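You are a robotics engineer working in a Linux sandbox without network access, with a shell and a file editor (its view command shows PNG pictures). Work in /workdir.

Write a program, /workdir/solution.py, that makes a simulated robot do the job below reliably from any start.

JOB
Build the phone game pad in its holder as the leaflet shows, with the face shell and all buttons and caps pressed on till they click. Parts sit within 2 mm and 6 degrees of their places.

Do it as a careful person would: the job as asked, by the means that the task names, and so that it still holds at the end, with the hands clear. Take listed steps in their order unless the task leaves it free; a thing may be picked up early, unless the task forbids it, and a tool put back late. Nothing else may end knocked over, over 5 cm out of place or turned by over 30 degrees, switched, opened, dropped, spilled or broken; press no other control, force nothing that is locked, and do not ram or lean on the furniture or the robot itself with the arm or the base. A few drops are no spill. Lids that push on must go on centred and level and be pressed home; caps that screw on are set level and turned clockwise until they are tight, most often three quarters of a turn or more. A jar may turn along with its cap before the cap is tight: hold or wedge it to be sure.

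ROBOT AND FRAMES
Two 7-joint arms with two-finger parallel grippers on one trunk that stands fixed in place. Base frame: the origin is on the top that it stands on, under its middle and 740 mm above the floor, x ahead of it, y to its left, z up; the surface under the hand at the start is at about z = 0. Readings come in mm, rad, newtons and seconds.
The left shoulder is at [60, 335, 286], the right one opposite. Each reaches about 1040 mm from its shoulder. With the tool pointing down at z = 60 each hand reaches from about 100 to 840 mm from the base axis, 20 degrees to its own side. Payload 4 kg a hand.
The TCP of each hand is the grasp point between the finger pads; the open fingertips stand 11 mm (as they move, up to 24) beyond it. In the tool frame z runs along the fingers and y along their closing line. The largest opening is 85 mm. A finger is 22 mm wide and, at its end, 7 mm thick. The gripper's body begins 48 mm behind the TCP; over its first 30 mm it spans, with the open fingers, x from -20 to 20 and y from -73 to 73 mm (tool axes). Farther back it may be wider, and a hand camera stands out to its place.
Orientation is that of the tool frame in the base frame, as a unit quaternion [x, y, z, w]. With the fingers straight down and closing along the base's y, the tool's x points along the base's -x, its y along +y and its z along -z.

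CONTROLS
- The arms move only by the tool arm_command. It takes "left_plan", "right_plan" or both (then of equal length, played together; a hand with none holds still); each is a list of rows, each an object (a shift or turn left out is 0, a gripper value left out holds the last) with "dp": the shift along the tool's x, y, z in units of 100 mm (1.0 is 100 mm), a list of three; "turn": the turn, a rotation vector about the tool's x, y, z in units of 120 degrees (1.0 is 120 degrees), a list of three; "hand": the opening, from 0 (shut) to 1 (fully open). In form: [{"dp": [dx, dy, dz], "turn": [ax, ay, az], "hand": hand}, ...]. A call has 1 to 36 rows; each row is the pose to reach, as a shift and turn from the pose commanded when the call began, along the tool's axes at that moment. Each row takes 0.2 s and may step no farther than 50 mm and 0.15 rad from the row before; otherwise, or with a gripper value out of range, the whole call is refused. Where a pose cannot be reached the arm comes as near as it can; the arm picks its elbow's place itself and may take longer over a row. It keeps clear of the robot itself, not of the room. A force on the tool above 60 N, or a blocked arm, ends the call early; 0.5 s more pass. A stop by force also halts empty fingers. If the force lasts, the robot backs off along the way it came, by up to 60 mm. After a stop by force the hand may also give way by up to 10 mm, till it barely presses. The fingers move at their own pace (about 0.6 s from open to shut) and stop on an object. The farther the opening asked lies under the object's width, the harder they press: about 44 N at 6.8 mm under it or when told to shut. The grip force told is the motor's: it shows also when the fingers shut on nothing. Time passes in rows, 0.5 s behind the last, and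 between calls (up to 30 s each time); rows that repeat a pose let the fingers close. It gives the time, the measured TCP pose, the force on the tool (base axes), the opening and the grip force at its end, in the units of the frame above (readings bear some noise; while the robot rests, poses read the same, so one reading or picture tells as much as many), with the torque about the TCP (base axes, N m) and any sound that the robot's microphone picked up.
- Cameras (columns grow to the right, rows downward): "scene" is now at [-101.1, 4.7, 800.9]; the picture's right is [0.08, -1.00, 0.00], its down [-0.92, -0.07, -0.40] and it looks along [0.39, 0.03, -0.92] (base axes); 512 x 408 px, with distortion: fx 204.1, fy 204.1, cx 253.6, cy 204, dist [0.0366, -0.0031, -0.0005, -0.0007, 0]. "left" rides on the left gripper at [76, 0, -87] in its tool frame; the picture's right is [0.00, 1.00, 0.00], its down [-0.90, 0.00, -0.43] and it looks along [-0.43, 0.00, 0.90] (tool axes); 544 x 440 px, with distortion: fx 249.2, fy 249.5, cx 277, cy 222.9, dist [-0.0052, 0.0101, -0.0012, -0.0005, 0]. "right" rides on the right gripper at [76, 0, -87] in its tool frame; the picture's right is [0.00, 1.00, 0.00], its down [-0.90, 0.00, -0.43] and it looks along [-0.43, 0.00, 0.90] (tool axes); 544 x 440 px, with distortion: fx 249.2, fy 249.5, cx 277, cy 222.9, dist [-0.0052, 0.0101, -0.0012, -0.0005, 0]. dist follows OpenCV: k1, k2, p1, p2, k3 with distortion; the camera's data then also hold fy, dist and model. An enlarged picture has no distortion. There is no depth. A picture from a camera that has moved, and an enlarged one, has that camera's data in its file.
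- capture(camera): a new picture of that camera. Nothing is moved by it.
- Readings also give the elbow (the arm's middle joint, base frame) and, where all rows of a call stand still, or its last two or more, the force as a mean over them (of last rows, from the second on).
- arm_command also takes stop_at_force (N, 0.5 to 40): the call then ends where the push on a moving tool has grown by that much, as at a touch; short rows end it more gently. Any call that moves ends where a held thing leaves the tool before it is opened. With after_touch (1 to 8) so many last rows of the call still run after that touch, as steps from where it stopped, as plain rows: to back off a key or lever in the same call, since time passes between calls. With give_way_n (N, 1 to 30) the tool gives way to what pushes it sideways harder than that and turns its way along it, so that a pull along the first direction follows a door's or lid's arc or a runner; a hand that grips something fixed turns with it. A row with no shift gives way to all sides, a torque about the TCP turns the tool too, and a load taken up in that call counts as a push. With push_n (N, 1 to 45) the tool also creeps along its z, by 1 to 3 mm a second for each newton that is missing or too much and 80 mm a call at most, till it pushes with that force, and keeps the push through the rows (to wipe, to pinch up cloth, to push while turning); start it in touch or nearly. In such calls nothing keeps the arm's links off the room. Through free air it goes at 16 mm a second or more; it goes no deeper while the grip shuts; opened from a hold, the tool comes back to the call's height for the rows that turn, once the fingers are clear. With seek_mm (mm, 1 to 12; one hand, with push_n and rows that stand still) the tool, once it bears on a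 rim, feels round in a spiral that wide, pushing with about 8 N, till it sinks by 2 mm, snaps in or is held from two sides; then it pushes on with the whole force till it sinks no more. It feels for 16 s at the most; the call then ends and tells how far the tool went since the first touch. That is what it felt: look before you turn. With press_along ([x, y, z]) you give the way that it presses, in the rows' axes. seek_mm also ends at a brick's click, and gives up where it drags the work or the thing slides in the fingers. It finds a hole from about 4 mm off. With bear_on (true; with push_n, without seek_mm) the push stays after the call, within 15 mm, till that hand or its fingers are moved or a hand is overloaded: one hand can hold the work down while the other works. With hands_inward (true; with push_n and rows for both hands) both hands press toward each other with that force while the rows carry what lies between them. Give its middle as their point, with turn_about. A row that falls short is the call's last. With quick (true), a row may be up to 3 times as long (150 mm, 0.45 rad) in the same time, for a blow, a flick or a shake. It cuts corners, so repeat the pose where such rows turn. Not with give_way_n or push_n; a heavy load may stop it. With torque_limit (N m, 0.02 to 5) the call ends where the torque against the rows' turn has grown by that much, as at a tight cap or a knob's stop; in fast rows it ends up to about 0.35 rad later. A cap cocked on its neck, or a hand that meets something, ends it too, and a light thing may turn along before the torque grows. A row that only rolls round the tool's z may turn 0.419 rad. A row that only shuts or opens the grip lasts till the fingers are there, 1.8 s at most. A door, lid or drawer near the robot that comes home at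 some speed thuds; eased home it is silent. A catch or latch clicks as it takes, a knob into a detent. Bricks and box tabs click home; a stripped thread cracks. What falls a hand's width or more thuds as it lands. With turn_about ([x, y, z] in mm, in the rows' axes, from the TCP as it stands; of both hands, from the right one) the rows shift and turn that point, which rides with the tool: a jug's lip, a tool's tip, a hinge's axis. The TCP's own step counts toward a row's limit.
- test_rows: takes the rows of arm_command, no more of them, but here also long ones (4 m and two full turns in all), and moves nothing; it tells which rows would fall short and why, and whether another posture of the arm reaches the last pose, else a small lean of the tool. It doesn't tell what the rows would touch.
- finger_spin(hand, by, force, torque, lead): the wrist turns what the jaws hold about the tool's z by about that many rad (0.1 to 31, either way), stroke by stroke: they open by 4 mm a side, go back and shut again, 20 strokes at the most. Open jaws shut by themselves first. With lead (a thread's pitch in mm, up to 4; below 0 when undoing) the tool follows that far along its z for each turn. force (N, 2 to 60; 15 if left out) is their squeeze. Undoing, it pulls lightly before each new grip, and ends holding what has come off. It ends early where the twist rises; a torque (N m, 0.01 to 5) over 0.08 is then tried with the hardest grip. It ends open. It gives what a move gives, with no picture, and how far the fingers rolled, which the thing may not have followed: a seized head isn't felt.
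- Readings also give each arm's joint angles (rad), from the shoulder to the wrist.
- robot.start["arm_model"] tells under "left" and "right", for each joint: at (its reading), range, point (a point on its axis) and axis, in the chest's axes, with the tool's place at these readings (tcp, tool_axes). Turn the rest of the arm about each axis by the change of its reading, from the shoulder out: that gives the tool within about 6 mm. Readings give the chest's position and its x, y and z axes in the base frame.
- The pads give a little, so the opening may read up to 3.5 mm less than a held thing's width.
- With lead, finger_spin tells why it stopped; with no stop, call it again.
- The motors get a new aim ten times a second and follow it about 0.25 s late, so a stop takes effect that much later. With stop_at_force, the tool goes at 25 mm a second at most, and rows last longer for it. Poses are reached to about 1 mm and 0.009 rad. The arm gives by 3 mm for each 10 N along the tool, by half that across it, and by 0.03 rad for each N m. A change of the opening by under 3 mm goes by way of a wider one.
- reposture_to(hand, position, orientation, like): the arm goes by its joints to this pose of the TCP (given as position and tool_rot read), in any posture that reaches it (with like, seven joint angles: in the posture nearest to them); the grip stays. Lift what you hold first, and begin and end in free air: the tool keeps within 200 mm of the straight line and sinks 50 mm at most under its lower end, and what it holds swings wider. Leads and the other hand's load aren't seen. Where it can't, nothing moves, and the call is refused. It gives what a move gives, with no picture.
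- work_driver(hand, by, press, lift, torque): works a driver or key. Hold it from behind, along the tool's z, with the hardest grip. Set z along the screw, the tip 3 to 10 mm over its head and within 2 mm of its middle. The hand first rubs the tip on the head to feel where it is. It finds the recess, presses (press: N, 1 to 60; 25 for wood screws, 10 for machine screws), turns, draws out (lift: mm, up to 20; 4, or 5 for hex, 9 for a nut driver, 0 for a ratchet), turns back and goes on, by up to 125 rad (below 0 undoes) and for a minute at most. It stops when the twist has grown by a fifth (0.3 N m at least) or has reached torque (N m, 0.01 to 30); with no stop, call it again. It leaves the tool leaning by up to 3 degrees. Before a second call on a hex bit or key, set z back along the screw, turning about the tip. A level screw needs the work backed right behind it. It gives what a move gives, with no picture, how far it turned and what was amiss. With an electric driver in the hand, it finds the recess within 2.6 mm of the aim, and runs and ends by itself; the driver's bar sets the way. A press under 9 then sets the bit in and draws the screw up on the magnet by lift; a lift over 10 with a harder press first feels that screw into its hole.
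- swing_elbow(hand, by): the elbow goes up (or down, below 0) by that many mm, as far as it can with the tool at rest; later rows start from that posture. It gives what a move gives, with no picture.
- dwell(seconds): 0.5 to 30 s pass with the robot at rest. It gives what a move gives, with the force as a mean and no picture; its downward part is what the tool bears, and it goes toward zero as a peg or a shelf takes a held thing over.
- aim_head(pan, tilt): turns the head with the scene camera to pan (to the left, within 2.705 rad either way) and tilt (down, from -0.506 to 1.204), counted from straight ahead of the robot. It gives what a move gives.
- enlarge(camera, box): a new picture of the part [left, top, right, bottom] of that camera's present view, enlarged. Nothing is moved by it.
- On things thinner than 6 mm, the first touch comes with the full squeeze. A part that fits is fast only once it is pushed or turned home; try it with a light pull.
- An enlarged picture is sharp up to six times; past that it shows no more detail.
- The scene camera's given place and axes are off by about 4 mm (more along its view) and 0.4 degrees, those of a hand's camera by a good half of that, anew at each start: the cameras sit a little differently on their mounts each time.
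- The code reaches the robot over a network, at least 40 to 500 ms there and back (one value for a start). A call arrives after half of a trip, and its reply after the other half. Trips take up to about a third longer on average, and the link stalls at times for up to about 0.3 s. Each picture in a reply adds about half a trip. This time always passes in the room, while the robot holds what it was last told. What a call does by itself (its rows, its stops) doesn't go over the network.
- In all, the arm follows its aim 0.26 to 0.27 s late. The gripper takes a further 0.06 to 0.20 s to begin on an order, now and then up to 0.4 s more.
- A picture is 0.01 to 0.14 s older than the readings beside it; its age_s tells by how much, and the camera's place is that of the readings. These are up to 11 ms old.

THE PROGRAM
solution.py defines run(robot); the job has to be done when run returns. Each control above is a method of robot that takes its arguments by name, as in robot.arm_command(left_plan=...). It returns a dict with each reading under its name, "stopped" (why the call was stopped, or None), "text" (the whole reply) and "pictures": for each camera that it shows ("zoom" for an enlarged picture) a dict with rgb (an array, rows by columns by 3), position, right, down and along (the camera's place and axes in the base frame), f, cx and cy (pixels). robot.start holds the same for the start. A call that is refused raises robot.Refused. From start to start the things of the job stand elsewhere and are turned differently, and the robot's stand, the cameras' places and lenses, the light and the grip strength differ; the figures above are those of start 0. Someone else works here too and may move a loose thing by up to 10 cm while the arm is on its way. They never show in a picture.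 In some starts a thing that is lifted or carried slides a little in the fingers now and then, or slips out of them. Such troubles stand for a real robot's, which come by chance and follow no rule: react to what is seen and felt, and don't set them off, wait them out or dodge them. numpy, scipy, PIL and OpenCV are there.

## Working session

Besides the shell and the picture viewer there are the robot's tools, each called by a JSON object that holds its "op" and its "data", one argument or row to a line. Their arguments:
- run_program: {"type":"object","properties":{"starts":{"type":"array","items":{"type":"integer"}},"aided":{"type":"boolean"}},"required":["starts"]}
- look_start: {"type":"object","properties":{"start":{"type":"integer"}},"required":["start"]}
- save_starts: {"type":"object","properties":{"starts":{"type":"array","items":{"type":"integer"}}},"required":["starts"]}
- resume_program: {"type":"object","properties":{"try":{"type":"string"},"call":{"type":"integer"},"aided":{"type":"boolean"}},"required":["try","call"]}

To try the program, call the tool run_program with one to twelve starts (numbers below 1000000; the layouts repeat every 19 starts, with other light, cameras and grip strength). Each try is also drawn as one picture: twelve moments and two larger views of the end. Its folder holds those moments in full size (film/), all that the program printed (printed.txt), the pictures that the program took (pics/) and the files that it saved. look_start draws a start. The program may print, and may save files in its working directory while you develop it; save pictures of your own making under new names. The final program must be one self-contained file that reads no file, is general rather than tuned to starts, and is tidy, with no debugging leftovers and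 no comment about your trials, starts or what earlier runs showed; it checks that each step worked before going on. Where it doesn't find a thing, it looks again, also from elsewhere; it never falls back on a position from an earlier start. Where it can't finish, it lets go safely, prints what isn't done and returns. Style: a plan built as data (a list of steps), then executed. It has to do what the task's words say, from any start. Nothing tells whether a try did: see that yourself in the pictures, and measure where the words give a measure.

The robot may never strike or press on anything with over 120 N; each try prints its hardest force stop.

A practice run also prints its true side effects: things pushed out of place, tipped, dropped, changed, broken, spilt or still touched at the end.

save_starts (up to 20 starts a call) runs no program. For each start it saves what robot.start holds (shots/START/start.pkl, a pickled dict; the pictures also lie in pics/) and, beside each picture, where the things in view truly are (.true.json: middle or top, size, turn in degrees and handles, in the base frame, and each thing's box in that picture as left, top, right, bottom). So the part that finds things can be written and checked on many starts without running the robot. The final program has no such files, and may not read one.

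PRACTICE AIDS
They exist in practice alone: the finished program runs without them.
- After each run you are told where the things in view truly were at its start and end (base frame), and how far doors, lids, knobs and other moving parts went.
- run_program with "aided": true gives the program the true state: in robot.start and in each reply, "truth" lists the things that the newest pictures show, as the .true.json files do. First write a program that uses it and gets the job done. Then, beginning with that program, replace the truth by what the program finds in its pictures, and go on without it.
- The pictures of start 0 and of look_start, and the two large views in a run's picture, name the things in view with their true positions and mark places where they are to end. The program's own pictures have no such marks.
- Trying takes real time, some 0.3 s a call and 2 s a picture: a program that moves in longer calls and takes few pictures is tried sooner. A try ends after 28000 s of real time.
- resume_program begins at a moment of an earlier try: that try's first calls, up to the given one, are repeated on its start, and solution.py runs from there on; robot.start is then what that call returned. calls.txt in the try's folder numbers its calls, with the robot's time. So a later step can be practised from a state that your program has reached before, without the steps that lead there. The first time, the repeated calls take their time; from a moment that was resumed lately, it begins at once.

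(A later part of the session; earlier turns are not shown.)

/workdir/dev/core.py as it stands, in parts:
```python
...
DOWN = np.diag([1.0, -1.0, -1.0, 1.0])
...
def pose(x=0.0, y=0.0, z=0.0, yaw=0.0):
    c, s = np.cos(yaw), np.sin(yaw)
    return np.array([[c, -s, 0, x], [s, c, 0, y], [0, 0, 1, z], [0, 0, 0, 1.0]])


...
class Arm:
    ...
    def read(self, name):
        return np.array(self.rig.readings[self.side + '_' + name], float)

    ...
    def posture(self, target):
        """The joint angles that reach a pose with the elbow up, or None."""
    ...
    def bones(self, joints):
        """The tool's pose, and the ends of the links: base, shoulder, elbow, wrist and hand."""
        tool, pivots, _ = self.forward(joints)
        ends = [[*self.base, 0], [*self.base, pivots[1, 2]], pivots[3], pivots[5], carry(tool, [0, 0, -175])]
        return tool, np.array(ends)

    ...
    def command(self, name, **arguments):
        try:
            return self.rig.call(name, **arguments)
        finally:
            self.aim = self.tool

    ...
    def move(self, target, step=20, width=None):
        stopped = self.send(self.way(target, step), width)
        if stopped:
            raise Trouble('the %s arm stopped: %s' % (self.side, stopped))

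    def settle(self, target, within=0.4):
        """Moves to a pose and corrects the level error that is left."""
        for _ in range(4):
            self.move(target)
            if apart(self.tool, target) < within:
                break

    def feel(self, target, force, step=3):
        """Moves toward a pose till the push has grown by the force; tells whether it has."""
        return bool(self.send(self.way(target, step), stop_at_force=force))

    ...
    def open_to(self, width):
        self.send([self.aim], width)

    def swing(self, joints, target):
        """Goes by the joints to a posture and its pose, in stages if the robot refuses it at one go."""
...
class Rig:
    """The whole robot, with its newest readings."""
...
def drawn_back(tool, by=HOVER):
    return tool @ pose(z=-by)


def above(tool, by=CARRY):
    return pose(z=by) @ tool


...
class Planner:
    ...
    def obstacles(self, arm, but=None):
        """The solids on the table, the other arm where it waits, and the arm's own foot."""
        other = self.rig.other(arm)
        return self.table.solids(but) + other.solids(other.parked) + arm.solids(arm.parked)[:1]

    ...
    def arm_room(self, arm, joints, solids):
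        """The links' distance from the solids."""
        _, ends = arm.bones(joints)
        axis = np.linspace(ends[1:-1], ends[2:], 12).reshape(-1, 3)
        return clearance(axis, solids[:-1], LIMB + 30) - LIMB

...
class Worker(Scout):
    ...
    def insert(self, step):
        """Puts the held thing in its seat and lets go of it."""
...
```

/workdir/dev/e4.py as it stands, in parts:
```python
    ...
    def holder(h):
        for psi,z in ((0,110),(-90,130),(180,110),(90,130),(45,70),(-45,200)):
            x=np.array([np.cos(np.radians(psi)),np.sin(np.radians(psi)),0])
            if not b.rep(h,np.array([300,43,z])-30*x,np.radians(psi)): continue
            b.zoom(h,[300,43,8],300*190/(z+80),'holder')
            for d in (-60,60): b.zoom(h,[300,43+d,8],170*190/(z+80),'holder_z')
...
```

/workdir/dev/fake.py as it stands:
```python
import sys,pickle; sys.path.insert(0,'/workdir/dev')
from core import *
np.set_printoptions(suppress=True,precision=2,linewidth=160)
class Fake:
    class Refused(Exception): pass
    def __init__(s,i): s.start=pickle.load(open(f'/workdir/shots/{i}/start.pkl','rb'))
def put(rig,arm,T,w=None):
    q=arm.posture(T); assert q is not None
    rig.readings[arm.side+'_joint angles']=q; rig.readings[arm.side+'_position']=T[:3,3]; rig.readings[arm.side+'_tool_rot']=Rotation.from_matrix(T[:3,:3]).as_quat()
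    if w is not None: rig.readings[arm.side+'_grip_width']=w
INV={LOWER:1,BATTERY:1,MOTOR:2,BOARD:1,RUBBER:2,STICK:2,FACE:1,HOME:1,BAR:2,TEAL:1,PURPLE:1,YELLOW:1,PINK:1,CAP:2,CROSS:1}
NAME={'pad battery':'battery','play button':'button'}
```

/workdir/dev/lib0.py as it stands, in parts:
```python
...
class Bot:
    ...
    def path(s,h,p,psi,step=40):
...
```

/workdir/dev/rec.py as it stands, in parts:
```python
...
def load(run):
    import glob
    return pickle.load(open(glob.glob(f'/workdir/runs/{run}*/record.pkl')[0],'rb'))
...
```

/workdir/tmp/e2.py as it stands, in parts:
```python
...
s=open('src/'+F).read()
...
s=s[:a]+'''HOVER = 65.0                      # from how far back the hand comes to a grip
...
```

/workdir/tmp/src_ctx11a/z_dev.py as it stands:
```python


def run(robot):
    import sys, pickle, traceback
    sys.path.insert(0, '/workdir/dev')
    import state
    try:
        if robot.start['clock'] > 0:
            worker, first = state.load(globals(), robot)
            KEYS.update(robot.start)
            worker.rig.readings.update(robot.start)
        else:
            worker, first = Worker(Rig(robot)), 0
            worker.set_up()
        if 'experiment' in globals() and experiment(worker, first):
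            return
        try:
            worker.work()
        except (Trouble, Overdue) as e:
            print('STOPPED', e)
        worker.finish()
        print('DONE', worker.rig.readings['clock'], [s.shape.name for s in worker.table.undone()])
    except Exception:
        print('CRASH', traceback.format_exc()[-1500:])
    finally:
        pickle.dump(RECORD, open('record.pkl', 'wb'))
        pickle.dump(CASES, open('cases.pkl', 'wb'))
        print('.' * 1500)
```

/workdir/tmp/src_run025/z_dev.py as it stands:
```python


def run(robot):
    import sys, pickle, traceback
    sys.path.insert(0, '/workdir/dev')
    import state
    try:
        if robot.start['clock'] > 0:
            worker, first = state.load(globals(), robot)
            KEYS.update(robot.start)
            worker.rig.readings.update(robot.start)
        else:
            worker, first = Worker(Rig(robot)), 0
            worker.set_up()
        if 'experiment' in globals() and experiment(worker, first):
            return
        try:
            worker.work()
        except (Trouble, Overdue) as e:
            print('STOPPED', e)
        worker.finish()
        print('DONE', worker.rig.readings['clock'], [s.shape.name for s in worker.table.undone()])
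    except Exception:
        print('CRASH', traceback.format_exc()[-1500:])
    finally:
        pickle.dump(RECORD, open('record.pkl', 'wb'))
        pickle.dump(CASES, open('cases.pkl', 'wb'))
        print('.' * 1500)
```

```bash
cd /workdir; cat src/e_table.py; cat src/b_parts.py
```

```text
# ---------------------------------------------------------------- the table

@dataclass(eq=False)
class Thing:
    shape: Shape
    place: np.ndarray
    astray: bool = False          # it has toppled, lies on something or is hemmed in
    doubtful: bool = False        # it may have toppled, and has to be looked at from several sides

    @property
    def body(self):
        return self.shape.body.at(self.place)

    @property
    def middle(self):
        return carry(self.place, self.shape.middle)

    def solids(self, finely):
        shape = self.shape
        coarse = [shape.body] + [solid for solid in shape.solids if solid.high > shape.height]
        return [solid.at(self.place) for solid in (shape.floor + shape.solids if finely else coarse)]

    def overlaps(self, other):
        """Whether the two could not both lie where they are thought to."""
        def intrudes(a, b):
            middle = carry(inv(b.place), a.place[:3, 3]) * [1, 1, 0] + [0, 0, 1]
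            return b.shape.body.distance(middle) < a.shape.spans[0].width / 2 - 1
        twins = self.shape is other.shape and apart(self.place, other.place) < 15
        return twins or intrudes(self, other) or intrudes(other, self)


def largest(marks):
    """The largest connected run or patch of the marks."""
    labels, count = ndimage.label(marks)
    if not count:
        raise Trouble('the head camera does not show the work place')
    return labels == np.bincount(labels[marks]).argmax()


def footprints(solids, margin):
    """The cells of the table that lie under these solids or within the margin."""
    mask = np.zeros(CELL_X.shape, np.uint8)
    for solid in solids:
        cells = ((ASIDE, AHEAD) - solid.corners[:, 1::-1]) / 2
        cv2.fillConvexPoly(mask, cv2.convexHull(np.int32(cells)), 1)
    return cv2.dilate(mask, np.ones((margin + 1, margin + 1))) > 0


class Table:
    """What is known of the work place, at first from a view of the head camera."""

    def __init__(self, view):
        self.mat = self.find_mat(view)
        self.inner = ndimage.binary_erosion(self.mat, iterations=20) & (CELL_X > 0)
        back, left = CELL_X[self.mat].max(), CELL_Y[self.mat].max()
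        walls = [box(back - 5, 2000, -2000, 2000, 0, 2000), box(-2000, 2000, left - 5, 2000, 0, 2000)]
        self.tall = MAST + walls + [self.find_leaflet(view)]
        self.holder = self.find_holder(view)
        self.rests = {}           # for the shapes that come on a stand, its solids
        self.loose = []
        self.built = {}           # for each step done, its part's pose in the holder's frame
        self.checked = set()      # the steps whose parts are known to sit as they should
        self.suspects = []        # points at which missing parts may lie, each with the likeliest shape
        self.mistaken = []        # sightings that a closer look did not bear out
        self.traces = {}          # for each shape of which a part may have toppled, where that was last seen
        self.unseen = self.mat.copy()

    @staticmethod
    def find_mat(view):
        near = (CELL_X > 0) & (CELL_X < 650)
        view.level(near & (CELL_X < 450) & (np.abs(CELL_Y) < 350))
        across = (view.plain & near).sum(0) > 0.25 * (view.free & near).sum(0) + 3
        across = largest(ndimage.binary_closing(ndimage.binary_opening(across, iterations=5), iterations=15))
        along = largest(view.plain[:, across].sum(1) > 0.15 * view.free[:, across].sum(1))
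        return along[:, None] & across

    def find_leaflet(self, view):
        """A solid round the leaflet, which leans back from its foot."""
        paper = np.pad(view.tints[..., 0] > 0.2, ((1, 0), (0, 0)), constant_values=True)
        paper = ndimage.binary_fill_holes(paper)[1:] & self.mat & (CELL_X > 350)
        paper = ndimage.maximum_filter(largest(ndimage.minimum_filter(paper, 41)), 41)
        cells = np.c_[CELL_X[paper], CELL_Y[paper]]
        left, right = (cells[(cells @ (-1, side)).argmax()] for side in (0.5, -0.5))
        (dx, dy), half = left - right, norm(left - right) / 2 + 3
        upright = pose(*(left + right) / 2, 0, np.arctan2(-dx, dy)) @ twist([0, 0, 0, PI / 2, 0, 0])
        return Prism(np.array([(-3, 0), (195, 0), (195, 270), (125, 270)]), -half, half).at(upright)

    @staticmethod
    def find_holder(view):
        """The holder's pose; its side for the thumb sticks faces the robot."""
        score, place = max(view.sightings(HOLDER, 3), key=lambda s: s[0], default=(0, None))
        if score < 0.3:
            raise Trouble('the holder is not seen')
        return pose(*place[:2, 3], 0, wrap(yaw_of(place) + PI / 2, PI) - PI / 2)

    @property
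    def stands(self):
        return sum(self.rests.values(), [])

    @property
    def ground(self):
        return [box(-2000, 2000, -2000, 2000, -100, 0), HOLDER.body.at(self.holder)]

    @property
    def cover(self):
        """The face shell, once it is on; it hides what lies in its holes."""
        return [FACE.floor[0].at(self.holder @ place) for step, place in self.built.items() if step.shape is FACE]

    def fixed(self, finely=False):
        pad = [s for step, place in self.built.items() for s in Thing(step.shape, self.holder @ place).solids(finely)]
        return self.tall + pad + [s.at(self.holder) for s in [HOLDER.body] + HOLDER.solids]

    def solids(self, but=None):
        """All solids but those of one thing; if that is astray, they follow the shapes closely."""
        finely = but is not None and but.astray
        loose = [s for thing in self.loose if thing is not but for s in thing.solids(finely and thing.shape.large)]
        return self.fixed(finely) + self.stands + loose

    def seat(self, step):
        """A step's seat in the holder's frame."""
        return next((place for done, place in self.built.items() if done.shape is step.onto), np.eye(4)) @ step.seat

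    def pending(self):
        return [step for step in PLAN if step not in self.built]

    def open_seats(self):
        """The poses of the seats in the face shell that are still open, once it is on."""
        return [self.holder @ self.seat(step) for step in self.pending() if self.cover]

    def undone(self):
        return [step for step in PLAN if step not in self.checked]

    def has(self, thing):
        """Whether a part of this shape is known to be there already."""
        known = self.loose + [Thing(step.shape, self.holder @ place) for step, place in self.built.items()]
        return any(other.shape is thing.shape and norm(other.middle - thing.middle) < 5 for other in known)

    def seats(self, thing, step):
        """Whether a thing lies in a step's seat, though maybe not pressed home."""
        off = inv(self.holder @ self.seat(step)) @ thing.place
        turn = wrap(yaw_of(off), thing.shape.period) if thing.shape.period else 0
        return (thing.shape is step.shape and norm(off[:2, 3]) < 1.6 and abs(turn) < 0.1
                and abs(off[2, 3]) < 1.5 + 3 * (step.press > 0) and tilt_of(off) < 0.01 + 1.5 / thing.shape.radius)

    def shake(self):
        """Counts the parts that lie open and loose on the pad as not checked."""
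        self.checked -= {*takewhile(lambda step: not (step.press or step.shape.large), reversed(self.built))}

    def missing(self):
        return Counter(step.shape for step in self.pending()) - Counter(thing.shape for thing in self.loose)

    def distractions(self):
        """The known solids that could be taken for a lost part, numbered from 1; with 0, those that may hide them."""
        pad = [Thing(step.shape, self.holder @ place) for step, place in self.built.items()]
        solids = [thing.body for thing in self.loose + [thing for thing in pad if not thing.shape.large]]
        solids += MAST[:2] + self.tall[-1:] + self.stands + [wall.at(self.holder) for wall in HOLDER.solids]
        shells = [(0, solid.at(thing.place)) for thing in pad if thing.shape.large for solid in thing.shape.floor]
        return [*enumerate(solids, 1)] + shells

    def thing_at(self, shape, place):
        """The thing for a pose that was found from several sides."""
        lowest, middle = carry(place, shape.points)[:, 2].min(), carry(place, shape.middle)
        on_stand = abs(lowest - shape.rest) < 3 and clearance(middle[None], self.rests.get(shape, []), 12) < 12
        on_mat = lowest < (1.5 if clearance(middle[None], self.stands, shape.radius) < shape.radius else 3.5)
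        if tilt_of(place) < (0.05 if shape.large else 0.35) and (on_mat or on_stand):
            return Thing(shape, pose(*middle[:2], shape.rest if on_stand else 0, yaw_of(place)))
        return Thing(shape, pose(z=-lowest if on_mat and lowest < 2 else 0) @ place, astray=True)

    def find_parts(self, view):
        """Adds those of the missing parts that the view shows, the large ones and those on stands first."""
        view.free &= self.mat
        view.cover(self.fixed(), 2)
        if view.free.sum() < 500:
            return
        self.unseen &= ~ndimage.binary_erosion(view.free, iterations=5)
        view.level(view.free)
        for early in (True, False):
            view.cover([thing.body for thing in self.loose] + ([] if early else self.stands), 4)
            found = [(score, Thing(shape, place, doubtful=shape in self.traces))
                     for shape, count in self.missing().items() if (shape.large or shape.rest > 0) == early
                     for score, place in view.sightings(shape, count + 5)]
            for score, thing in sorted(found, key=lambda f: -f[0]):
                known = self.loose + [t for t in self.mistaken if t.shape is thing.shape]
                if score > 0.4 and self.missing()[thing.shape] and not any(thing.overlaps(t) for t in known):
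                    self.loose.append(thing)
            self.note_stands()
        view.cover([thing.body for thing in self.loose], 6)
        view.free &= self.inner
        self.suspects = view.suspects(self.missing())[:3]

    def note_stands(self):
        """The board comes on two ribs and the rubbers on two rails; these stay when the parts are taken."""
        board, rubbers = ([thing.place for thing in self.loose if thing.shape is s and thing.place[2, 3] == s.rest]
                          for s in (BOARD, RUBBER))
        for place in board:
            ribs = [box(x - 3, x + 3, -23, 23, -8, 0) for x in (-36, 36)]
            self.rests[BOARD] = [s.at(place) for s in [box(-65, 65, -25, 25, -11, -8)] + ribs]
        if len(rubbers) == 2 and apart(*rubbers) < 90:
            middle, (dx, dy) = (rubbers[0] + rubbers[1])[:2, 3] / 2, (rubbers[0] - rubbers[1])[:2, 3]
            stand = [box(-56, 56, -18, 18, 0, 3)] + [box(-53, 53, y - 3, y + 3, 3, 11) for y in (-10, 10)]
            self.rests[RUBBER] = [s.at(pose(*middle, 0, np.arctan2(dy, dx))) for s in stand]


# ---------------------------------------------------------------- the parts

# A tint is a colour against the mat's, in logarithms: brightness, then red and blue less green.
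WHITE, SILVER, GREY = (0.48, 0.10, 0.05), (0.31, 0.09, 0.07), (-0.07, 0.09, 0.11)
SLATE, BLACK, GREEN = (-0.40, 0.10, 0.11), (-0.68, 0.11, 0.08), (-0.27, -0.50, -0.27)
ORANGE, BRASS, RED = (-0.05, 0.63, -0.65), (-0.15, 0.32, -0.75), (-0.65, 1.10, 0.0)
BLUE, GOLD = (0.40, -0.15, 0.15), (0.30, 0.28, -1.25)
NEUTRAL = np.float32([0.10, 0.07])


# A way to take a part: the frame in which the fingertips close along y, the width between them,
# and the points of the knob that they close on, if not on the whole part.
Span = namedtuple('Span', 'frame width knob')


def across(turn, width, tip, knob=None):
    """The span for a turn of the hand, with the fingertips at this height over the part's underside."""
    x, y = (0, 0) if knob is None else knob[:, :2].mean(0)
    return Span(pose(x, y, tip, turn), width, knob)


@dataclass(eq=False)
class Shape:
    """A kind of thing: what it looks like and how the fingers can take it."""
    name: str
    body: Prism                   # a solid that encloses it
    solids: list                  # what stands up from it, hiding edges or barring fingers
    edges: list                   # those that show well when it stands upright
    patches: list                 # tints, each with points that have it; the main one first
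    period: float = 2 * PI        # the turn that maps it on itself; 0 if it is round
    spans: list = None            # the best first
    rest: float = 0.0             # the height of the stand that it comes on
    even: tuple = ()              # sets of points that look even only if it lies the right way round
    pieces: list = None           # its convex pieces, each as corners and tint
    floor: list = None            # the solids from which the others stand up
    plain: bool = False           # whether only a bevel tells its underside from its top

    def __post_init__(self):
        self.edges = np.vstack(self.edges)
        self.height, self.radius = self.body.high, norm(self.body.outline).max()
        self.large, self.flat = bool(self.radius > 50), bool(self.height < self.radius / 2)
        self.pieces = [Piece(corners, tint, max(0.7, self.radius / 20))
                       for corners, tint in self.pieces or [(self.body.corners, self.patches[0][0])]]
        self.floor = [self.body] if self.floor is None else self.floor
        self.points = np.vstack([piece.corners for piece in self.pieces])
        self.middle = (self.points.min(0) + self.points.max(0)) / 2
        self.size, self.area = norm(self.points - self.middle).max(), ConvexHull(self.points).area / 4
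        self.overturn = pose(*self.middle) @ DOWN @ pose(*-self.middle)
        self.tumbled = copy(self)     # as it shows from any side
        if not self.large:
            self.tumbled.solids, self.tumbled.edges = self.pieces, np.vstack([piece.edges for piece in self.pieces])


def spots(outline, z):
    return np.c_[outline, np.full(len(outline), z)]


def bevelled(length, width, radius, low, high, bevel):
    """The corners of a rounded block with a bevel round its underside."""
    return np.vstack([spots(rounded(length - 2 * inset, width - 2 * inset, max(radius - inset, 0)), z)
                      for inset, z in ((bevel, low), (0, low + bevel), (0, high))])


def block(name, length, width, radius, height, bevel, tint, tip, marks=()):
    """A plain part with a bevel round its underside, and maybe coloured marks on its top."""
    body = Prism(rounded(length, width, radius), 0, height)
    gap = np.clip(length / 25, 0.5, 1)
    edges = [rim(body.outline, height, 0, gap=gap), rim(body.outline, bevel, 1, gap=gap)]
    patches = [(tint, spots(body.outline[::2] * 0.5, height))]
    patches += [(mark, spots((outline + (outline.min(0) + outline.max(0)) / 2) / 2, height)) for outline, mark in marks]
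    pieces = [(bevelled(length, width, radius, 0, height, bevel), tint)]
    pieces += [(np.r_[spots(outline, height - 0.1), spots(outline, height + 0.05)], mark) for outline, mark in marks]
    return Shape(name, body, [body], edges, patches, 2 * PI if marks else PI * (length > width),
                 [across(0, width, tip), across(PI / 2, length, tip)], pieces=pieces, plain=not marks)


def holder_shape():
    plate = rounded(200, 110, 7)
    walls = [Prism(rounded(45, 4.7, 0, x, y), 12, 17.6) for x in (-52.7, 52.7) for y in (-32.9, 32.9)]
    walls += [Prism(rounded(4.7, 61, 0, x, 0), 12, 17.6) for x in (-72.9, 72.9)]
    edges = [rim(plate, 12, -1, gap=4),
             *[mirrored(line(74, 35.3, 31, 35.3, z, facing)) for z, facing in ((17.6, -1), (12, 1))],
             *[mirrored(line(75.25, 0, 75.25, 34, z, facing)) for z, facing in ((17.6, -1), (12, 1))]]
    patches = [(SLATE, spots(rounded(176, 88, 9), 12)), (ORANGE, mirrored(line(35, 33, 70, 33, 17, gap=8))[:, :3])]
    return Shape('holder', Prism(plate, 0, 12), walls, edges, patches, PI)


def lower_shape():
    outline = rounded(139.6, 59.6, 19.8)
    posts = [Prism(circle(3, x, y), 2, 12) for x in (-29, 29) for y in (-22, 22)]
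    pins = [Prism(circle(2.1, x, -22), 12, 17.5) for x in (-29, 29)]
    edges = [rim(outline, 10.4, -1, gap=2.5), rim(rounded(140, 60, 20), 0.3, 1, gap=2.5),
             rim(rounded(136, 56, 18), 2, -1, gap=2.5),
             mirrored(line(21.4, 0, 21.4, 14, 2, -1)), mirrored(line(22.9, 0, 22.9, 15, 4.4, -1)),
             mirrored(line(21, 14.4, 12, 14.4, 2, -1)), mirrored(line(22, 15.9, 12, 15.9, 4.4, -1)),
             mirrored(line(50, 12.4, 39, 12.4, 2, -1)), mirrored(line(52, 13.9, 37, 13.9, 4.4, -1)),
             np.vstack([rim(p.outline, 12, 0, gap=1) for p in posts])]
    tops = [spots(np.r_[circle(1, x, 22), circle(2, x, 22)], 12) for x in (-29, 29)]
    inner, outer = rounded(136, 56, 18), rounded(141.6, 61.6, 20.8)
    floor = [Prism(outline, 0, 2.5)]
    floor += [Prism(np.array([inner[k - 1], outer[k - 1], outer[k], inner[k]]), 0, 10.4) for k in range(len(inner))]
    return Shape('lower shell', Prism(outline, 0, 12), posts + pins, edges, [(GREY, spots(rounded(116, 16, 8), 2))],
                 spans=[across(0, 60, 2.5)], even=tops, pieces=[(Prism(outline, 0, 10.4).corners, GREY)], floor=floor)


def board_shape():
    outline = rounded(135, 55, 18)
    switches = [Prism(rounded(13.5, 5.5, 0, x, y), 1.6, 6.6) for x, y in ((-34, 22.5), (0, 14), (34, 22.5))]
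    brackets = [Prism(rounded(19.8, 19.8, 0, x, -12), 1.6, 4.2) for x in (-16.3, 16.3)]
    edges = [rim(outline, 1.5, -1, gap=2.5), rim(outline, 0, 1, gap=2.5),
             *[rim(s.outline, 6.6, 0, gap=1) for s in switches],
             *[rim(circle(2.6, x, -22), 1.6, 0, gap=1) for x in (-29, 29)],
             *[rim(circle(2.4, x, -2), 4, 0, gap=1) for x in (-46, 46)]]
    slab = Prism(outline, 0, 1.6)
    knob = switches[1].corners
    spans = [across(0, 55, -3.5), across(PI / 2, 13.5, 2.4, knob), across(0, 5.5, 2.4, knob)]
    return Shape('circuit board', Prism(outline, 0, 6.6), switches + brackets, edges,
                 [(GREEN, spots(rounded(126, 44, 16), 1.6))], spans=spans, rest=11,
                 pieces=[(slab.corners, GREEN)], floor=[slab])


def face_shape():
    holes = [rounded(23.2, 7.2, 2.5, -34, 22.4), rounded(23.2, 7.2, 2.5, 34, 22.4), rounded(14.8, 8.8, 4.3, 0, 13.9),
             circle(6, -16.4, -12), circle(6, 16.4, -12), circle(6.4, -45.8, -2)]
    buttons = [(34.4, -2), (46, 9.6), (57.6, -2), (46, -13.6)]
    outline = rounded(140, 60, 20)
    edges = [rim(outline, 16, 0, gap=2.5), *[rim(h, 15.8, 1) for h in holes], *[rim(h, 13.4, -1) for h in holes],
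             *[rim(circle(7.1, *b), 16.4) for b in buttons]]
    patches = [(WHITE, spots([(x, 4) for x in range(-30, 21, 5)] + [(x, -25) for x in range(-45, 46, 15)], 16))]
    return Shape('face shell', Prism(outline, 0, 16.4), [], edges, patches, spans=[across(0, 60, 5)],
                 floor=[Prism(outline, 0, 15.3)])


def motor_shape():
    base, clamp = Prism(rounded(12, 24, 0.8), 0, 2.5), Prism(rounded(12, 8, 0.8, 0, -4), 0, 9.7)
    edges = [rim(base.outline, 0.4, 1, gap=0.7), rim(base.outline, 2.2, -1, gap=0.7), rim(clamp.outline, 9.4, gap=0.7)]
    patches = [(BLACK, spots(rounded(7, 4, 1, 0, -4), 9.7)), (BRASS, spots(rounded(4, 2, 0.5, 0, 8), 8))]
    barrel = rod((0, -11.2, 5.3), (0, 11.2, 5.3), 4.1)
    pieces = [(base.corners, BLACK), (clamp.corners, BLACK), (rod((0, -11, 5.3), (0, 4, 5.3), 4.1).corners, SILVER),
              (rod((0, 6, 5.3), (0, 11, 5.3), 4.1).corners, BRASS)]
    return Shape('rumble motor', Prism(base.outline, 0, 9.7), [base, clamp, barrel], edges, patches,
                 spans=[across(PI / 2, 12, 4.5), across(0, 23, 4.5, barrel.corners)], pieces=pieces, floor=[])


def stick_shape():
    cube = Prism(rounded(15.7, 15.7, 0.6), 0, 8)
    edges = [rim(cube.outline, 7.8, gap=0.7), rim(cube.outline, 0.4, 1, gap=0.7), rim(circle(5.5), 8, gap=0.7)]
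    patches = [(SILVER, spots(rounded(12.5, 12.5, 0.8), 8)), (ORANGE, spots(circle(3.8, corners=8), 8))]
    solids = [cube, Prism(circle(2), 8, 16)]
    pieces = [(cube.corners, SILVER), (solids[1].corners, WHITE), (Prism(circle(5.5), 7.2, 8.05).corners, ORANGE)]
    return Shape('stick module', Prism(cube.outline, 0, 16), solids, edges, patches, PI / 2, [across(0, 16, 4)],
                 pieces=pieces, floor=[])


def rubber_shape():
    body = Prism(circle(16.5, corners=48), 0, 5)
    edges = [rim(body.outline, 5, gap=1), rim(body.outline, 0, 1, gap=1), rim(circle(2.7), 5, gap=0.7)]
    return Shape('contact rubber', body, [body], edges, [(BLUE, spots(circle(10, corners=8), 5))],
                 0, [across(0, 33, 1)], rest=11)


def cap_shape():
    disc = Prism(circle(9, corners=48), 7, 14.6)
    edges = [rim(disc.outline, 14.2, -1, gap=0.7), rim(disc.outline, 7, 1, gap=0.7)]
    pieces = [(bevelled(17.9, 17.9, 8.95, 7.5, 14.6, 0.7), BLACK), (Prism(circle(4.5), 0, 8.5).corners, BLACK)]
    return Shape('thumb cap', Prism(circle(9), 0, 14.6), [disc], edges, [(BLACK, spots(circle(6, corners=8), 14.6))],
                 0, [across(0, 18, 8.5)], pieces=pieces)


def cross_shape():
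    arms = [Prism(rounded(24.6, 8.1, 1), 9.2, 14.6), Prism(rounded(8.1, 24.6, 1), 9.2, 14.6)]
    edges = np.vstack([rim(arm.outline, z, facing, gap=0.7) for arm in arms for z, facing in ((14.45, -1), (9.2, 1))])
    return Shape('direction cross', Prism(circle(13), 0, 14.6), arms, [edges[np.abs(edges[:, :2]).max(1) > 4.5]],
                 [(BLACK, spots(circle(9, corners=4), 14.6))], PI / 2, [across(0, 25, 9.8), across(PI / 4, 22.5, 9.8)],
                 pieces=[(s.corners, BLACK) for s in arms + [Prism(circle(5.6), 0, 9.7)]], floor=[])


HOLDER, LOWER, BOARD, FACE = holder_shape(), lower_shape(), board_shape(), face_shape()
STRIPE = np.minimum(rounded(41.7, 27.7, 2), (-16.3, 14))
BATTERY = block('battery', 41.7, 27.7, 2, 7.6, 0.5, WHITE, 2.8, [(STRIPE, GOLD)])
MOTOR, STICK, RUBBER, CAP, CROSS = motor_shape(), stick_shape(), rubber_shape(), cap_shape(), cross_shape()
BAR = block('shoulder bar', 22, 6.2, 2.2, 11.6, 0.75, ORANGE, 7.0)
HOME = block('home button', 13.8, 7.8, 3.7, 10.8, 0.85, RED, 6.0)
TEAL = block('teal button', 10, 10, 5, 11.6, 0.9, (0.13, -0.85, 0.03), 7.0)
PURPLE = block('purple button', 10, 10, 5, 11.6, 0.9, (-0.48, 0.54, 0.80), 7.0)
YELLOW = block('yellow button', 10, 10, 5, 11.6, 0.9, GOLD, 7.0)
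PINK = block('pink button', 10, 10, 5, 11.6, 0.9, (0.0, 0.52, 0.27), 7.0)


# ---------------------------------------------------------------- the plan

@dataclass(eq=False)
class Step:
    shape: Shape
    onto: Shape
    seat: np.ndarray              # in the frame of the part that it goes onto
    depth: float                  # the height over the seat at which it starts to fit in
    let_go: float = 0.0           # the height over the seat at which the fingers let go of it
    press: float = 0.0            # the force that presses it on, if it has to click


PLAN = [
    Step(LOWER, HOLDER, pose(0, 0, 12), 6),
    Step(BATTERY, LOWER, pose(0, 0, 2), 3),
    Step(MOTOR, LOWER, pose(-44.5, 0, 2.2), 3),
    Step(MOTOR, LOWER, pose(44.5, 0, 2.2), 3),
    Step(BOARD, LOWER, pose(0, 0, 12.5), 6, 2.0),
    Step(RUBBER, BOARD, pose(-46, -2, 1.6), 3),
    Step(RUBBER, BOARD, pose(46, -2, 1.6), 3),
    Step(STICK, BOARD, pose(-16.3, -12, 1.9), 3),
    Step(STICK, BOARD, pose(16.3, -12, 1.9), 3),
    Step(FACE, LOWER, pose(0, 0, 10.8), 11, 0.0, 15),
    Step(HOME, FACE, pose(0, 13.9, 9.4), 7, 3.0, 8),
    Step(BAR, FACE, pose(-34, 22.4, 8.8), 7.5, 2.8, 8),
    Step(BAR, FACE, pose(34, 22.4, 8.8), 7.5, 2.8, 8),
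    Step(PURPLE, FACE, pose(46, 9.6, 9.3), 7, 2.3, 8),
    Step(TEAL, FACE, pose(34.4, -2, 9.3), 7, 2.3, 8),
    Step(PINK, FACE, pose(46, -13.6, 9.3), 7, 2.3, 8),
    Step(YELLOW, FACE, pose(57.6, -2, 9.3), 7, 2.3, 8),
    Step(CROSS, FACE, pose(-45.8, -2, 9.3), 7, 0.0, 8),
    Step(CAP, FACE, pose(-16.35, -12, 13.0), 7, 0.0, 8),
    Step(CAP, FACE, pose(16.35, -12, 13.0), 7, 0.0, 8),
]
```

```bash
cd /workdir; ls runs/026_start403 | head -30; sed -n 238,262p runs/026_start403/calls.txt | cut -c1-420; cat dev/state.py
```

```text
calls.txt
cases.pkl
film
film.png
pics
printed.txt
record.pkl
solution.py
state0.pkl
state1.pkl
state10.pkl
state11.pkl
state2.pkl
state3.pkl
state4.pkl
state5.pkl
state6.pkl
state7.pkl
state8.pkl
state9.pkl
238 582.6 s arm_command
239 583.7 s arm_command
240 585.0 s arm_command
241 585.2 s enlarge
242 590.7 s reposture_to
243 591.8 s reposture_to
244 596.0 s reposture_to
245 597.5 s arm_command
246 597.6 s enlarge
247 599.1 s arm_command
248 600.0 s arm_command
249 600.9 s arm_command
250 601.8 s arm_command
251 602.7 s arm_command
252 605.0 s arm_command
253 605.9 s arm_command
254 607.2 s arm_command
255 608.5 s arm_command
256 609.4 s arm_command
257 610.7 s reposture_to
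258 614.3 s reposture_to
259 615.6 s arm_command
260 617.6 s arm_command
261 619.0 s reposture_to
262 624.7 s reposture_to
import pickle,os,io
NS={}
def lookup(name): return NS[name]
def step(k): return NS['PLAN'][k]
class P(pickle.Pickler):
    def reducer_override(s,o):
        if isinstance(o,type) and NS.get(o.__name__) is o and o.__module__ not in ('collections','numpy','builtins') and not o.__module__.startswith('scipy'): return lookup,(o.__name__,)
        if type(o) is NS['Shape']: return lookup,([k for k,v in NS.items() if v is o][0],)
        if type(o) is NS['Step']: return step,(NS['PLAN'].index(o),)
        if type(o).__name__=='Robot': return lookup,('ROBOT',)
        return NotImplemented
def key(r): return open('/workdir/dev/resume.txt').read().strip()
def save(ns,worker,extra):
    NS.update(ns)
    keep=worker.rig.readings; worker.rig.readings={k:v for k,v in keep.items() if k!='pictures'}
    with open('state%s.pkl'%extra,'wb') as f: P(f).dump((worker,extra))
    worker.rig.readings=keep
def load(ns,robot,path=None):
    NS.update(ns); NS['ROBOT']=robot
    return pickle.load(open(path or key(robot.start),'rb'))
```

```bash
cd /workdir; sed -n 125,150p runs/026_start403/printed.txt | grep -v "hardest press of base, trunk or arm so far': '60 N', 'stops so far': 2}" | cut -c1-260; head -20 runs/026_start403/printed.txt | cut -c1-200; cat dev/t_dry.py; cat build.sh; ls runs/026_start403/film
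```

```text
  grip right [271.46  19.61  28.3 ] 57.78 opening 22 hold [ 0.    0.   28.3   0.    0.   -1.57]
  recognise rumble motor [np.float32(1.73), np.float32(0.71)]
  inspect 44 rumble motor [271.99  19.5    0.  ] 153.31 moved 0.54 share 0.75
  at grip False [-0.21 -0.21  0.1   0.22 -0.13 -0.19] [ 0.   1.  -0.3]
  shut 12.10 18.7 [-0.3  -0.17 -0.1   0.22 -0.13 -0.19]
  in hand 45 [-0.24  0.12 -0.13] share 0.91 width 12.10
  right calibrated [-0.28 -1.  ] [ 1.79 -0.47  2.69 -0.21 -0.28 -1.39] [ 301.96 -161.79] -89.97 [0.9  0.98 0.81 0.95 0.8  0.91]
  left calibrated [-1.35 -0.19] [-2.53  0.38  1.39  7.62  0.36 -5.1 ] [ 301.96 -161.65] -89.64 [0.79 0.98 0.93 0.98 0.79 0.79]
  head [ 0.51 -0.27  0.01  0.93  7.39 -2.39]
  missing ['shoulder bar', 'pink button', 'thumb cap']
  contact rubber [506. 232.  11.] 0.00
  contact rubber [537. 176.  11.] 0.00
  face shell [ 266. -332.    0.] -180.00
  circuit board [362.  57.  11.] -57.00
  lower shell [121. 160.   0.] 38.00
  yellow button [ 538. -553.    0.] 0.00
  home button [459. -98.   0.] 64.00
  shoulder bar [ 455. -362.    0.] -49.00
  stick module [481.  80.   0.] 37.00
  thumb cap [ 477. -431.    0.] 0.00
  teal button [ 139. -186.    0.] 0.00
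  stick module [410. -43.   0.] -8.00
  battery [ 425. -205.    0.] 158.00
  purple button [ 321. -561.    0.] 0.00
  direction cross [ 379. -154.    0.] 0.00
  rumble motor [468. 307.   0.] 152.00
from fake import *
import core,time
SH={s.name:s for s in INV}
def make(i,verbose=False):
    mat,tall,holder,stands,loose,unseen=pickle.load(open(f'data/world{i}.pkl','rb'))
    W=Worker(Rig(Fake(i))); T=Table.__new__(Table); T.mat,T.tall,T.holder,T.rests,T.unseen=mat,tall,holder,{},unseen; T.built={};T.suspects=[];T.inner=ndimage.binary_erosion(mat,iterations=20);T.tall=tall[:3]+[tall[3].at(pose(holder[0,3]+440-tall[3].bounds[0][0])),tall[4].at(pose(0,holder[1,3]+588-tall[4].bounds[0][1]))]+tall[5:];T.mistaken=[];T.traces={};T.checked=set()
    T.loose=[Thing(SH[n],P) for n,P in loose]; T.note_stands(); W.table=T; W.planner=Planner(W.rig,T); rig=W.rig; W.clock=clock=[0]
    def swing(a,q,t):
        clock[0]+=np.abs(q-a.joints).max()/.4+1; rig.readings[a.side+'_joint angles']=q; setp(a,t)
    def setp(a,t): a.aim=t; rig.readings[a.side+'_position']=t[:3,3]; rig.readings[a.side+'_tool_rot']=Rotation.from_matrix(t[:3,:3]).as_quat()
    def send(a,poses,width=None,**k):
        clock[0]+=.2*len(poses)+.7; q=a.posture(poses[-1]); 
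        if q is not None: rig.readings[a.side+'_joint angles']=q
        setp(a,poses[-1])
        if width is not None: rig.readings[a.side+'_grip_width']=width+(7 if W.held is None and getattr(W,'closing',0) else 0)
    Arm.swing=swing; Arm.send=send; W.inspect=lambda a,t:True; W.slid=lambda:0; W.sits=lambda a,s:True; W.press=lambda a,s:True
    op=W.pick
    def pick(t,g):
        W.closing=1; op(t,g); W.closing=0
    W.pick=pick
    core.log=(lambda *w:print(*w) if w[0] in('grip','set down','stray grip') else 0) if verbose else (lambda *w:None)
    for a in rig.arms: a.holder=holder
    for a in rig.arms:
        a.parked=W.planner.waiting_posture(a); swing(a,a.parked,a.forward(a.parked)[0])
    return W
def dry(i,verbose=False):
    W=make(i,verbose); T=W.table; ev=[]; ch=W.choose
    def choose(th,step):
        t,g,d=ch(th,step); tilt=g and np.degrees(np.arccos(-g.hold[2,2]))
        if not g: ev.append("NOGRIP"); return t,g,d
        ev.append(g.arm.side[0].upper()+('' if d else '*%s(t%d)'%(t.shape.name[:5],tilt))+('' if g.opening-g.width>9 else '!')); return t,g,d
    W.choose=choose; t0=time.time()
    while T.pending():
        st=T.pending()[0]
        try: W.advance()
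        except Trouble as e: ev.append('[FAIL %s: %s]'%(st.shape.name,e)); W.held=None; T.built[st]=T.seat(st); T.checked.add(st)
    print(i,'sim %d s cpu %d s'%(W.clock[0],time.time()-t0),' '.join(ev),flush=True)
if __name__=='__main__':
    v='-v' in sys.argv
    for i in [int(a) for a in sys.argv[1:] if a!='-v']: dry(i,v)
#!/bin/bash
# build.sh [final | extra.py]: dev/core.py always has the #D lines; solution.py has them (and the dev driver) unless "final"
cd /workdir; cat src/[a-y]_*.py > dev/core.py
if [ "$1" = final ]; then grep -v '#D$' dev/core.py | python3 -c "
import sys,re
s=sys.stdin.read(); s=re.sub(r'\n{4,}','\n\n\n',s); print(s.rstrip())" > solution.py
else cat dev/core.py src/z_dev.py $1 > solution.py; fi
00_0s.png
01_45s.png
02_108s.png
03_156s.png
04_212s.png
05_368s.png
06_639s.png
07_881s.png
08_1154s.png
09_1352s.png
10_1591s.png
11_1780s.png
```

View /workdir/runs/026_start403/film.png

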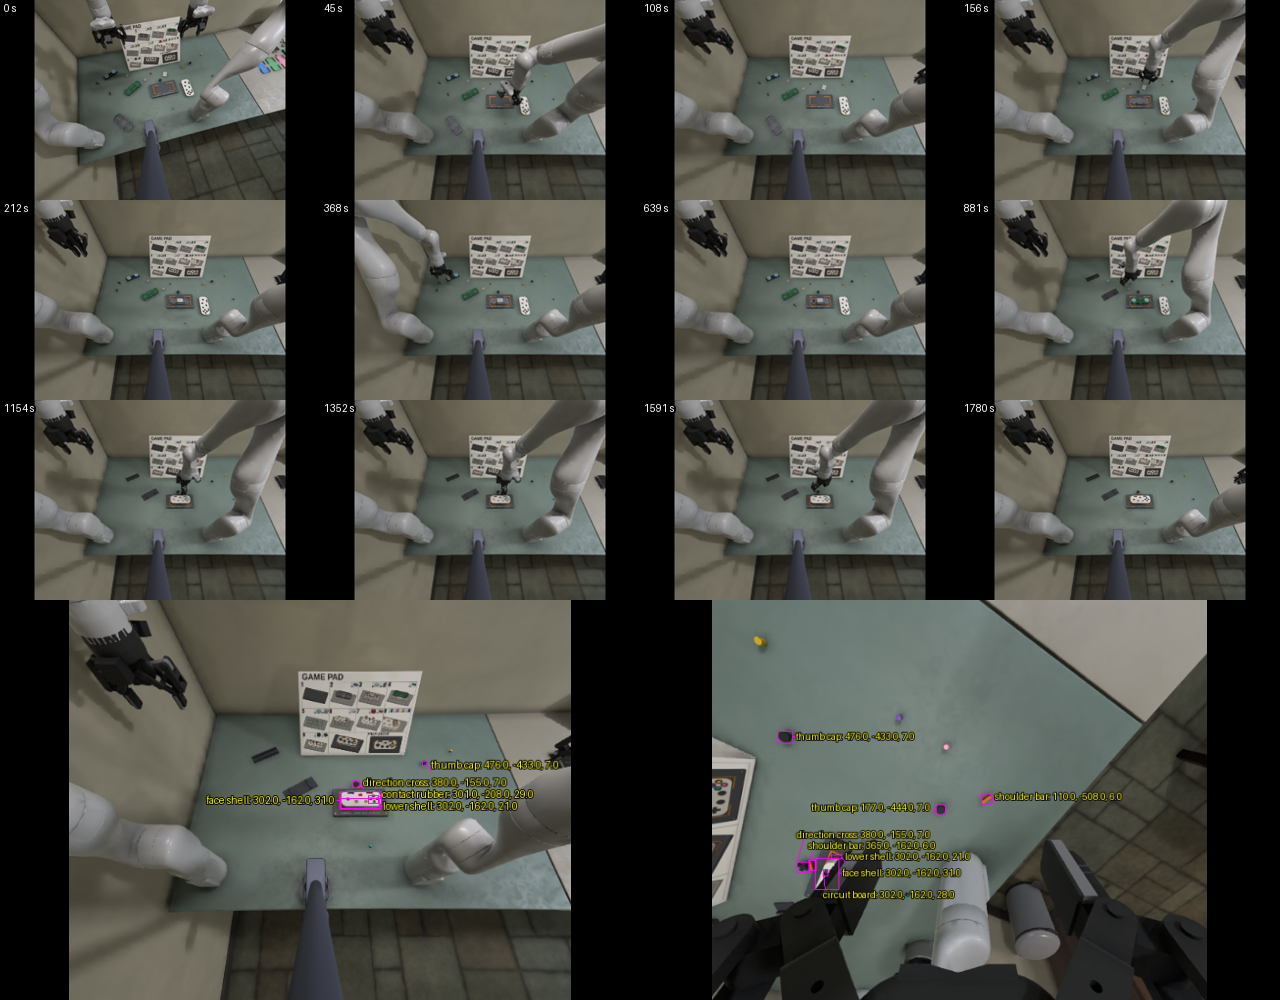

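```bash
cd /workdir; cp -r src tmp/src_ctx12a
cat > tmp/exp_elbow.py <<'EOF'


def run(robot):
    rig = Rig(robot)
    def show(tag, arm):
        print(tag, rig.readings['clock'], 'elbow', arm.read('elbow'), 'q', arm.joints, 'tcp', arm.tool[:3, 3])
    for arm in rig.arms:
        target = pose(arm.base[0] + 270, arm.base[1], 430) @ DOWN
        arm.swing(arm.posture(target), target)
    arm = rig.arms[0]
    for x, y, yaw in ((470, 200, 61.9), (470, 200, -118.1), (400, 100, 0), (330, 200, 61.9)):
        tool = pose(x, y, 80, np.radians(yaw)) @ DOWN
        q = arm.posture(drawn_back(tool))
        if q is None:
            continue
        try:
            arm.swing(q, drawn_back(tool)); show('swing', arm)
            arm.open_to(22); show('open', arm)
            arm.move(drawn_back(tool, 22)); show('move', arm)
            arm.settle(drawn_back(tool, 22)); show('settle', arm)
            arm.feel(tool, 4, 3); show('feel', arm)
            arm.open_to(5); show('shut', arm)
            arm.move(above(arm.tool, 12), 6); show('up', arm)
            arm.move(above(tool, 28)); show('up', arm)
            r = arm.command('swing_elbow', hand='left', by=30); show('elbow+30', arm); print(r['text'][:300].replace('\n', ' | '))
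            arm.move(above(tool, 50)); show('up', arm)
        except Trouble as e:
            print(e)
    print('.' * 1500)
EOF
cat src/[a-y]_*.py tmp/exp_elbow.py > solution.py
cat > tmp/t1.py <<'EOF'
import sys; sys.path.insert(0,'dev')
import core,state
from core import *
class Robot: pass
W,k=state.load(vars(core),Robot(),'runs/026_start403/state3.pkl')
print([s.bounds for s in W.table.tall[3:5]], W.table.holder[:2,3])
a=W.rig.arms[0]
for z in (93,28):
    t=pose(470,305,z,np.radians(61.9))@DOWN
    q=a.posture(t); print(q, a.bones(q)[1], W.planner.arm_room(a,q,W.planner.obstacles(a)))
print(a.parked,a.bones(a.parked)[1])
EOF
timeout 100 python3 tmp/t1.py
```

```text
[([742.5, -2000.0, 0.0], [2000.0, 2000.0, 2000.0]), ([-2000.0, 430.5, 0.0], [2000.0, 2000.0, 2000.0])] [ 301.96 -161.65]
[ 0.06  0.53  0.    1.93  0.    0.68 -1.14] [[ 59.9  330.1    0.  ]
 [ 59.9  330.1  285.7 ]
 [274.19 323.12 647.85]
 [469.95 305.21 402.49]
 [469.99 305.   267.99]] 30.0
[ 0.06  0.67  0.    1.98  0.    0.49 -1.14] [[ 59.9  330.1    0.  ]
 [ 59.9  330.1  285.7 ]
 [322.25 320.33 614.62]
 [469.96 305.21 337.5 ]
 [470.   305.   203.  ]] 30.0
[-0.   -0.1   0.    1.56  0.    1.68  0.01] [[ 59.9  330.1    0.  ]
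 [ 59.9  330.1  285.7 ]
 [ 17.47 335.33 704.41]
 [329.86 330.32 739.5 ]
 [329.9  330.1  605.  ]]
```

{"op": "run_program", "data": {
  "starts": [403]
}}

```text
start 403: the program ran to its end; ended at 91 s after 48 calls; force stops 0; side effects: none; picture: runs/027_start403/film.png
truly, at the start (base frame, mm): lower shell middle [125.0, 160.0, 9.0], turned -142.0 degrees; pad battery middle [424.0, -206.0, 4.0], turned 157.0 degrees; circuit board middle [364.0, 57.0, 14.0], turned -58.0 degrees; rumble motor middle [363.0, 226.0, 5.0], turned -78.0 degrees; stick module middle [483.0, 78.0, 8.0], turned 129.0 degrees; contact rubber middle [509.0, 230.0, 14.0], turned -61.0 degrees; rumble motor middle [470.0, 305.0, 5.0], turned 152.0 degrees; stick module middle [411.0, -44.0, 8.0], turned 85.0 degrees; contact rubber middle [540.0, 174.0, 14.0], turned -61.0 degrees; face shell middle [264.0, -333.0, 8.0], turned 180.0 degrees; shoulder bar middle [453.0, -363.0, 6.0], turned 130.0 degrees; thumb cap middle [476.0, -433.0, 7.0], turned -102.0 degrees; direction cross middle [379.0, -156.0, 7.0], turned 179.0 degrees; home button middle [459.0, -100.0, 6.0], turned -119.0 degrees; play button middle [319.0, -561.0, 6.0], turned -89.0 degrees; play button middle [535.0, -554.0, 6.0], turned -15.0 degrees
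truly, at the end (base frame, mm): lower shell middle [125.0, 160.0, 9.0], turned -142.0 degrees; pad battery middle [424.0, -206.0, 4.0], turned 157.0 degrees; circuit board middle [364.0, 57.0, 14.0], turned -58.0 degrees; rumble motor middle [363.0, 226.0, 5.0], turned -78.0 degrees; stick module middle [483.0, 78.0, 8.0], turned 129.0 degrees; contact rubber middle [509.0, 230.0, 14.0], turned -61.0 degrees; rumble motor middle [470.0, 305.0, 5.0], turned 152.0 degrees; stick module middle [411.0, -44.0, 8.0], turned 85.0 degrees; contact rubber middle [540.0, 174.0, 14.0], turned -61.0 degrees; face shell middle [264.0, -333.0, 8.0], turned 180.0 degrees; shoulder bar middle [110.0, -508.0, 6.0], turned -111.0 degrees; thumb cap middle [177.0, -444.0, 7.0], turned 86.0 degrees; shoulder bar middle [453.0, -363.0, 6.0], turned 130.0 degrees; thumb cap middle [476.0, -433.0, 7.0], turned -102.0 degrees; direction cross middle [379.0, -156.0, 7.0], turned 179.0 degrees; home button middle [459.0, -100.0, 6.0], turned -119.0 degrees
7 675.2] q [ 0.46  0.4   0.02  2.3  -0.02  0.44 -1.5 ] tcp [330.2 200.   79.3]
shut 86.9 elbow [210.1 259.7 675.2] q [ 0.46  0.4   0.02  2.3  -0.02  0.44 -1.5 ] tcp [330.1 200.   79.4]
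up 88.0 elbow [196.5 267.2 680.5] q [ 0.46  0.36  0.02  2.29 -0.02  0.48 -1.5 ] tcp [329.9 200.3  92.4]
up 88.9 elbow [180.  275.7 685.4] q [ 0.47  0.32  0.03  2.27 -0.02  0.55 -1.51] tcp [330.1 199.4 108.9]
  >> {'left hand out of reach, approached as far as the arm can': 'row 1'}
elbow+30 89.9 elbow [180.2 272.6 685.6] q [ 0.47  0.32  0.03  2.27 -0.02  0.55 -1.51] tcp [330.1 199.4 108.6]
clock: 89.9 | left_position: [330.1, 199.4, 108.6] | left_tool_rot: [0.858, 0.514, 0.001, 0.002] | left_ft_force: [0.1, 0.1, -0.5] | left_wrist_torque: [0.02, 0.04, 0.02] | left_grip_width: 5.4 | left_finger_force: 0.0 | left_joint angles: [0.468, 0.319, 0.028, 2.265, -0.016, 0.552, -1.508] | left_elbow: [180.2, 27
up 91.0 elbow [160.1 284.8 692.6] q [ 0.47  0.27  0.03  2.23 -0.02  0.65 -1.51] tcp [329.9 199.9 129.9]
............................................................................................................................................................................................................................................................................................................................................................................................................................................................................................................................................................................................................................................................................................................................................................................................................................................................................................................................................................................................................................................................................................................................................................................................................................................................................................................................................................................................................................................................................................................................................................
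```

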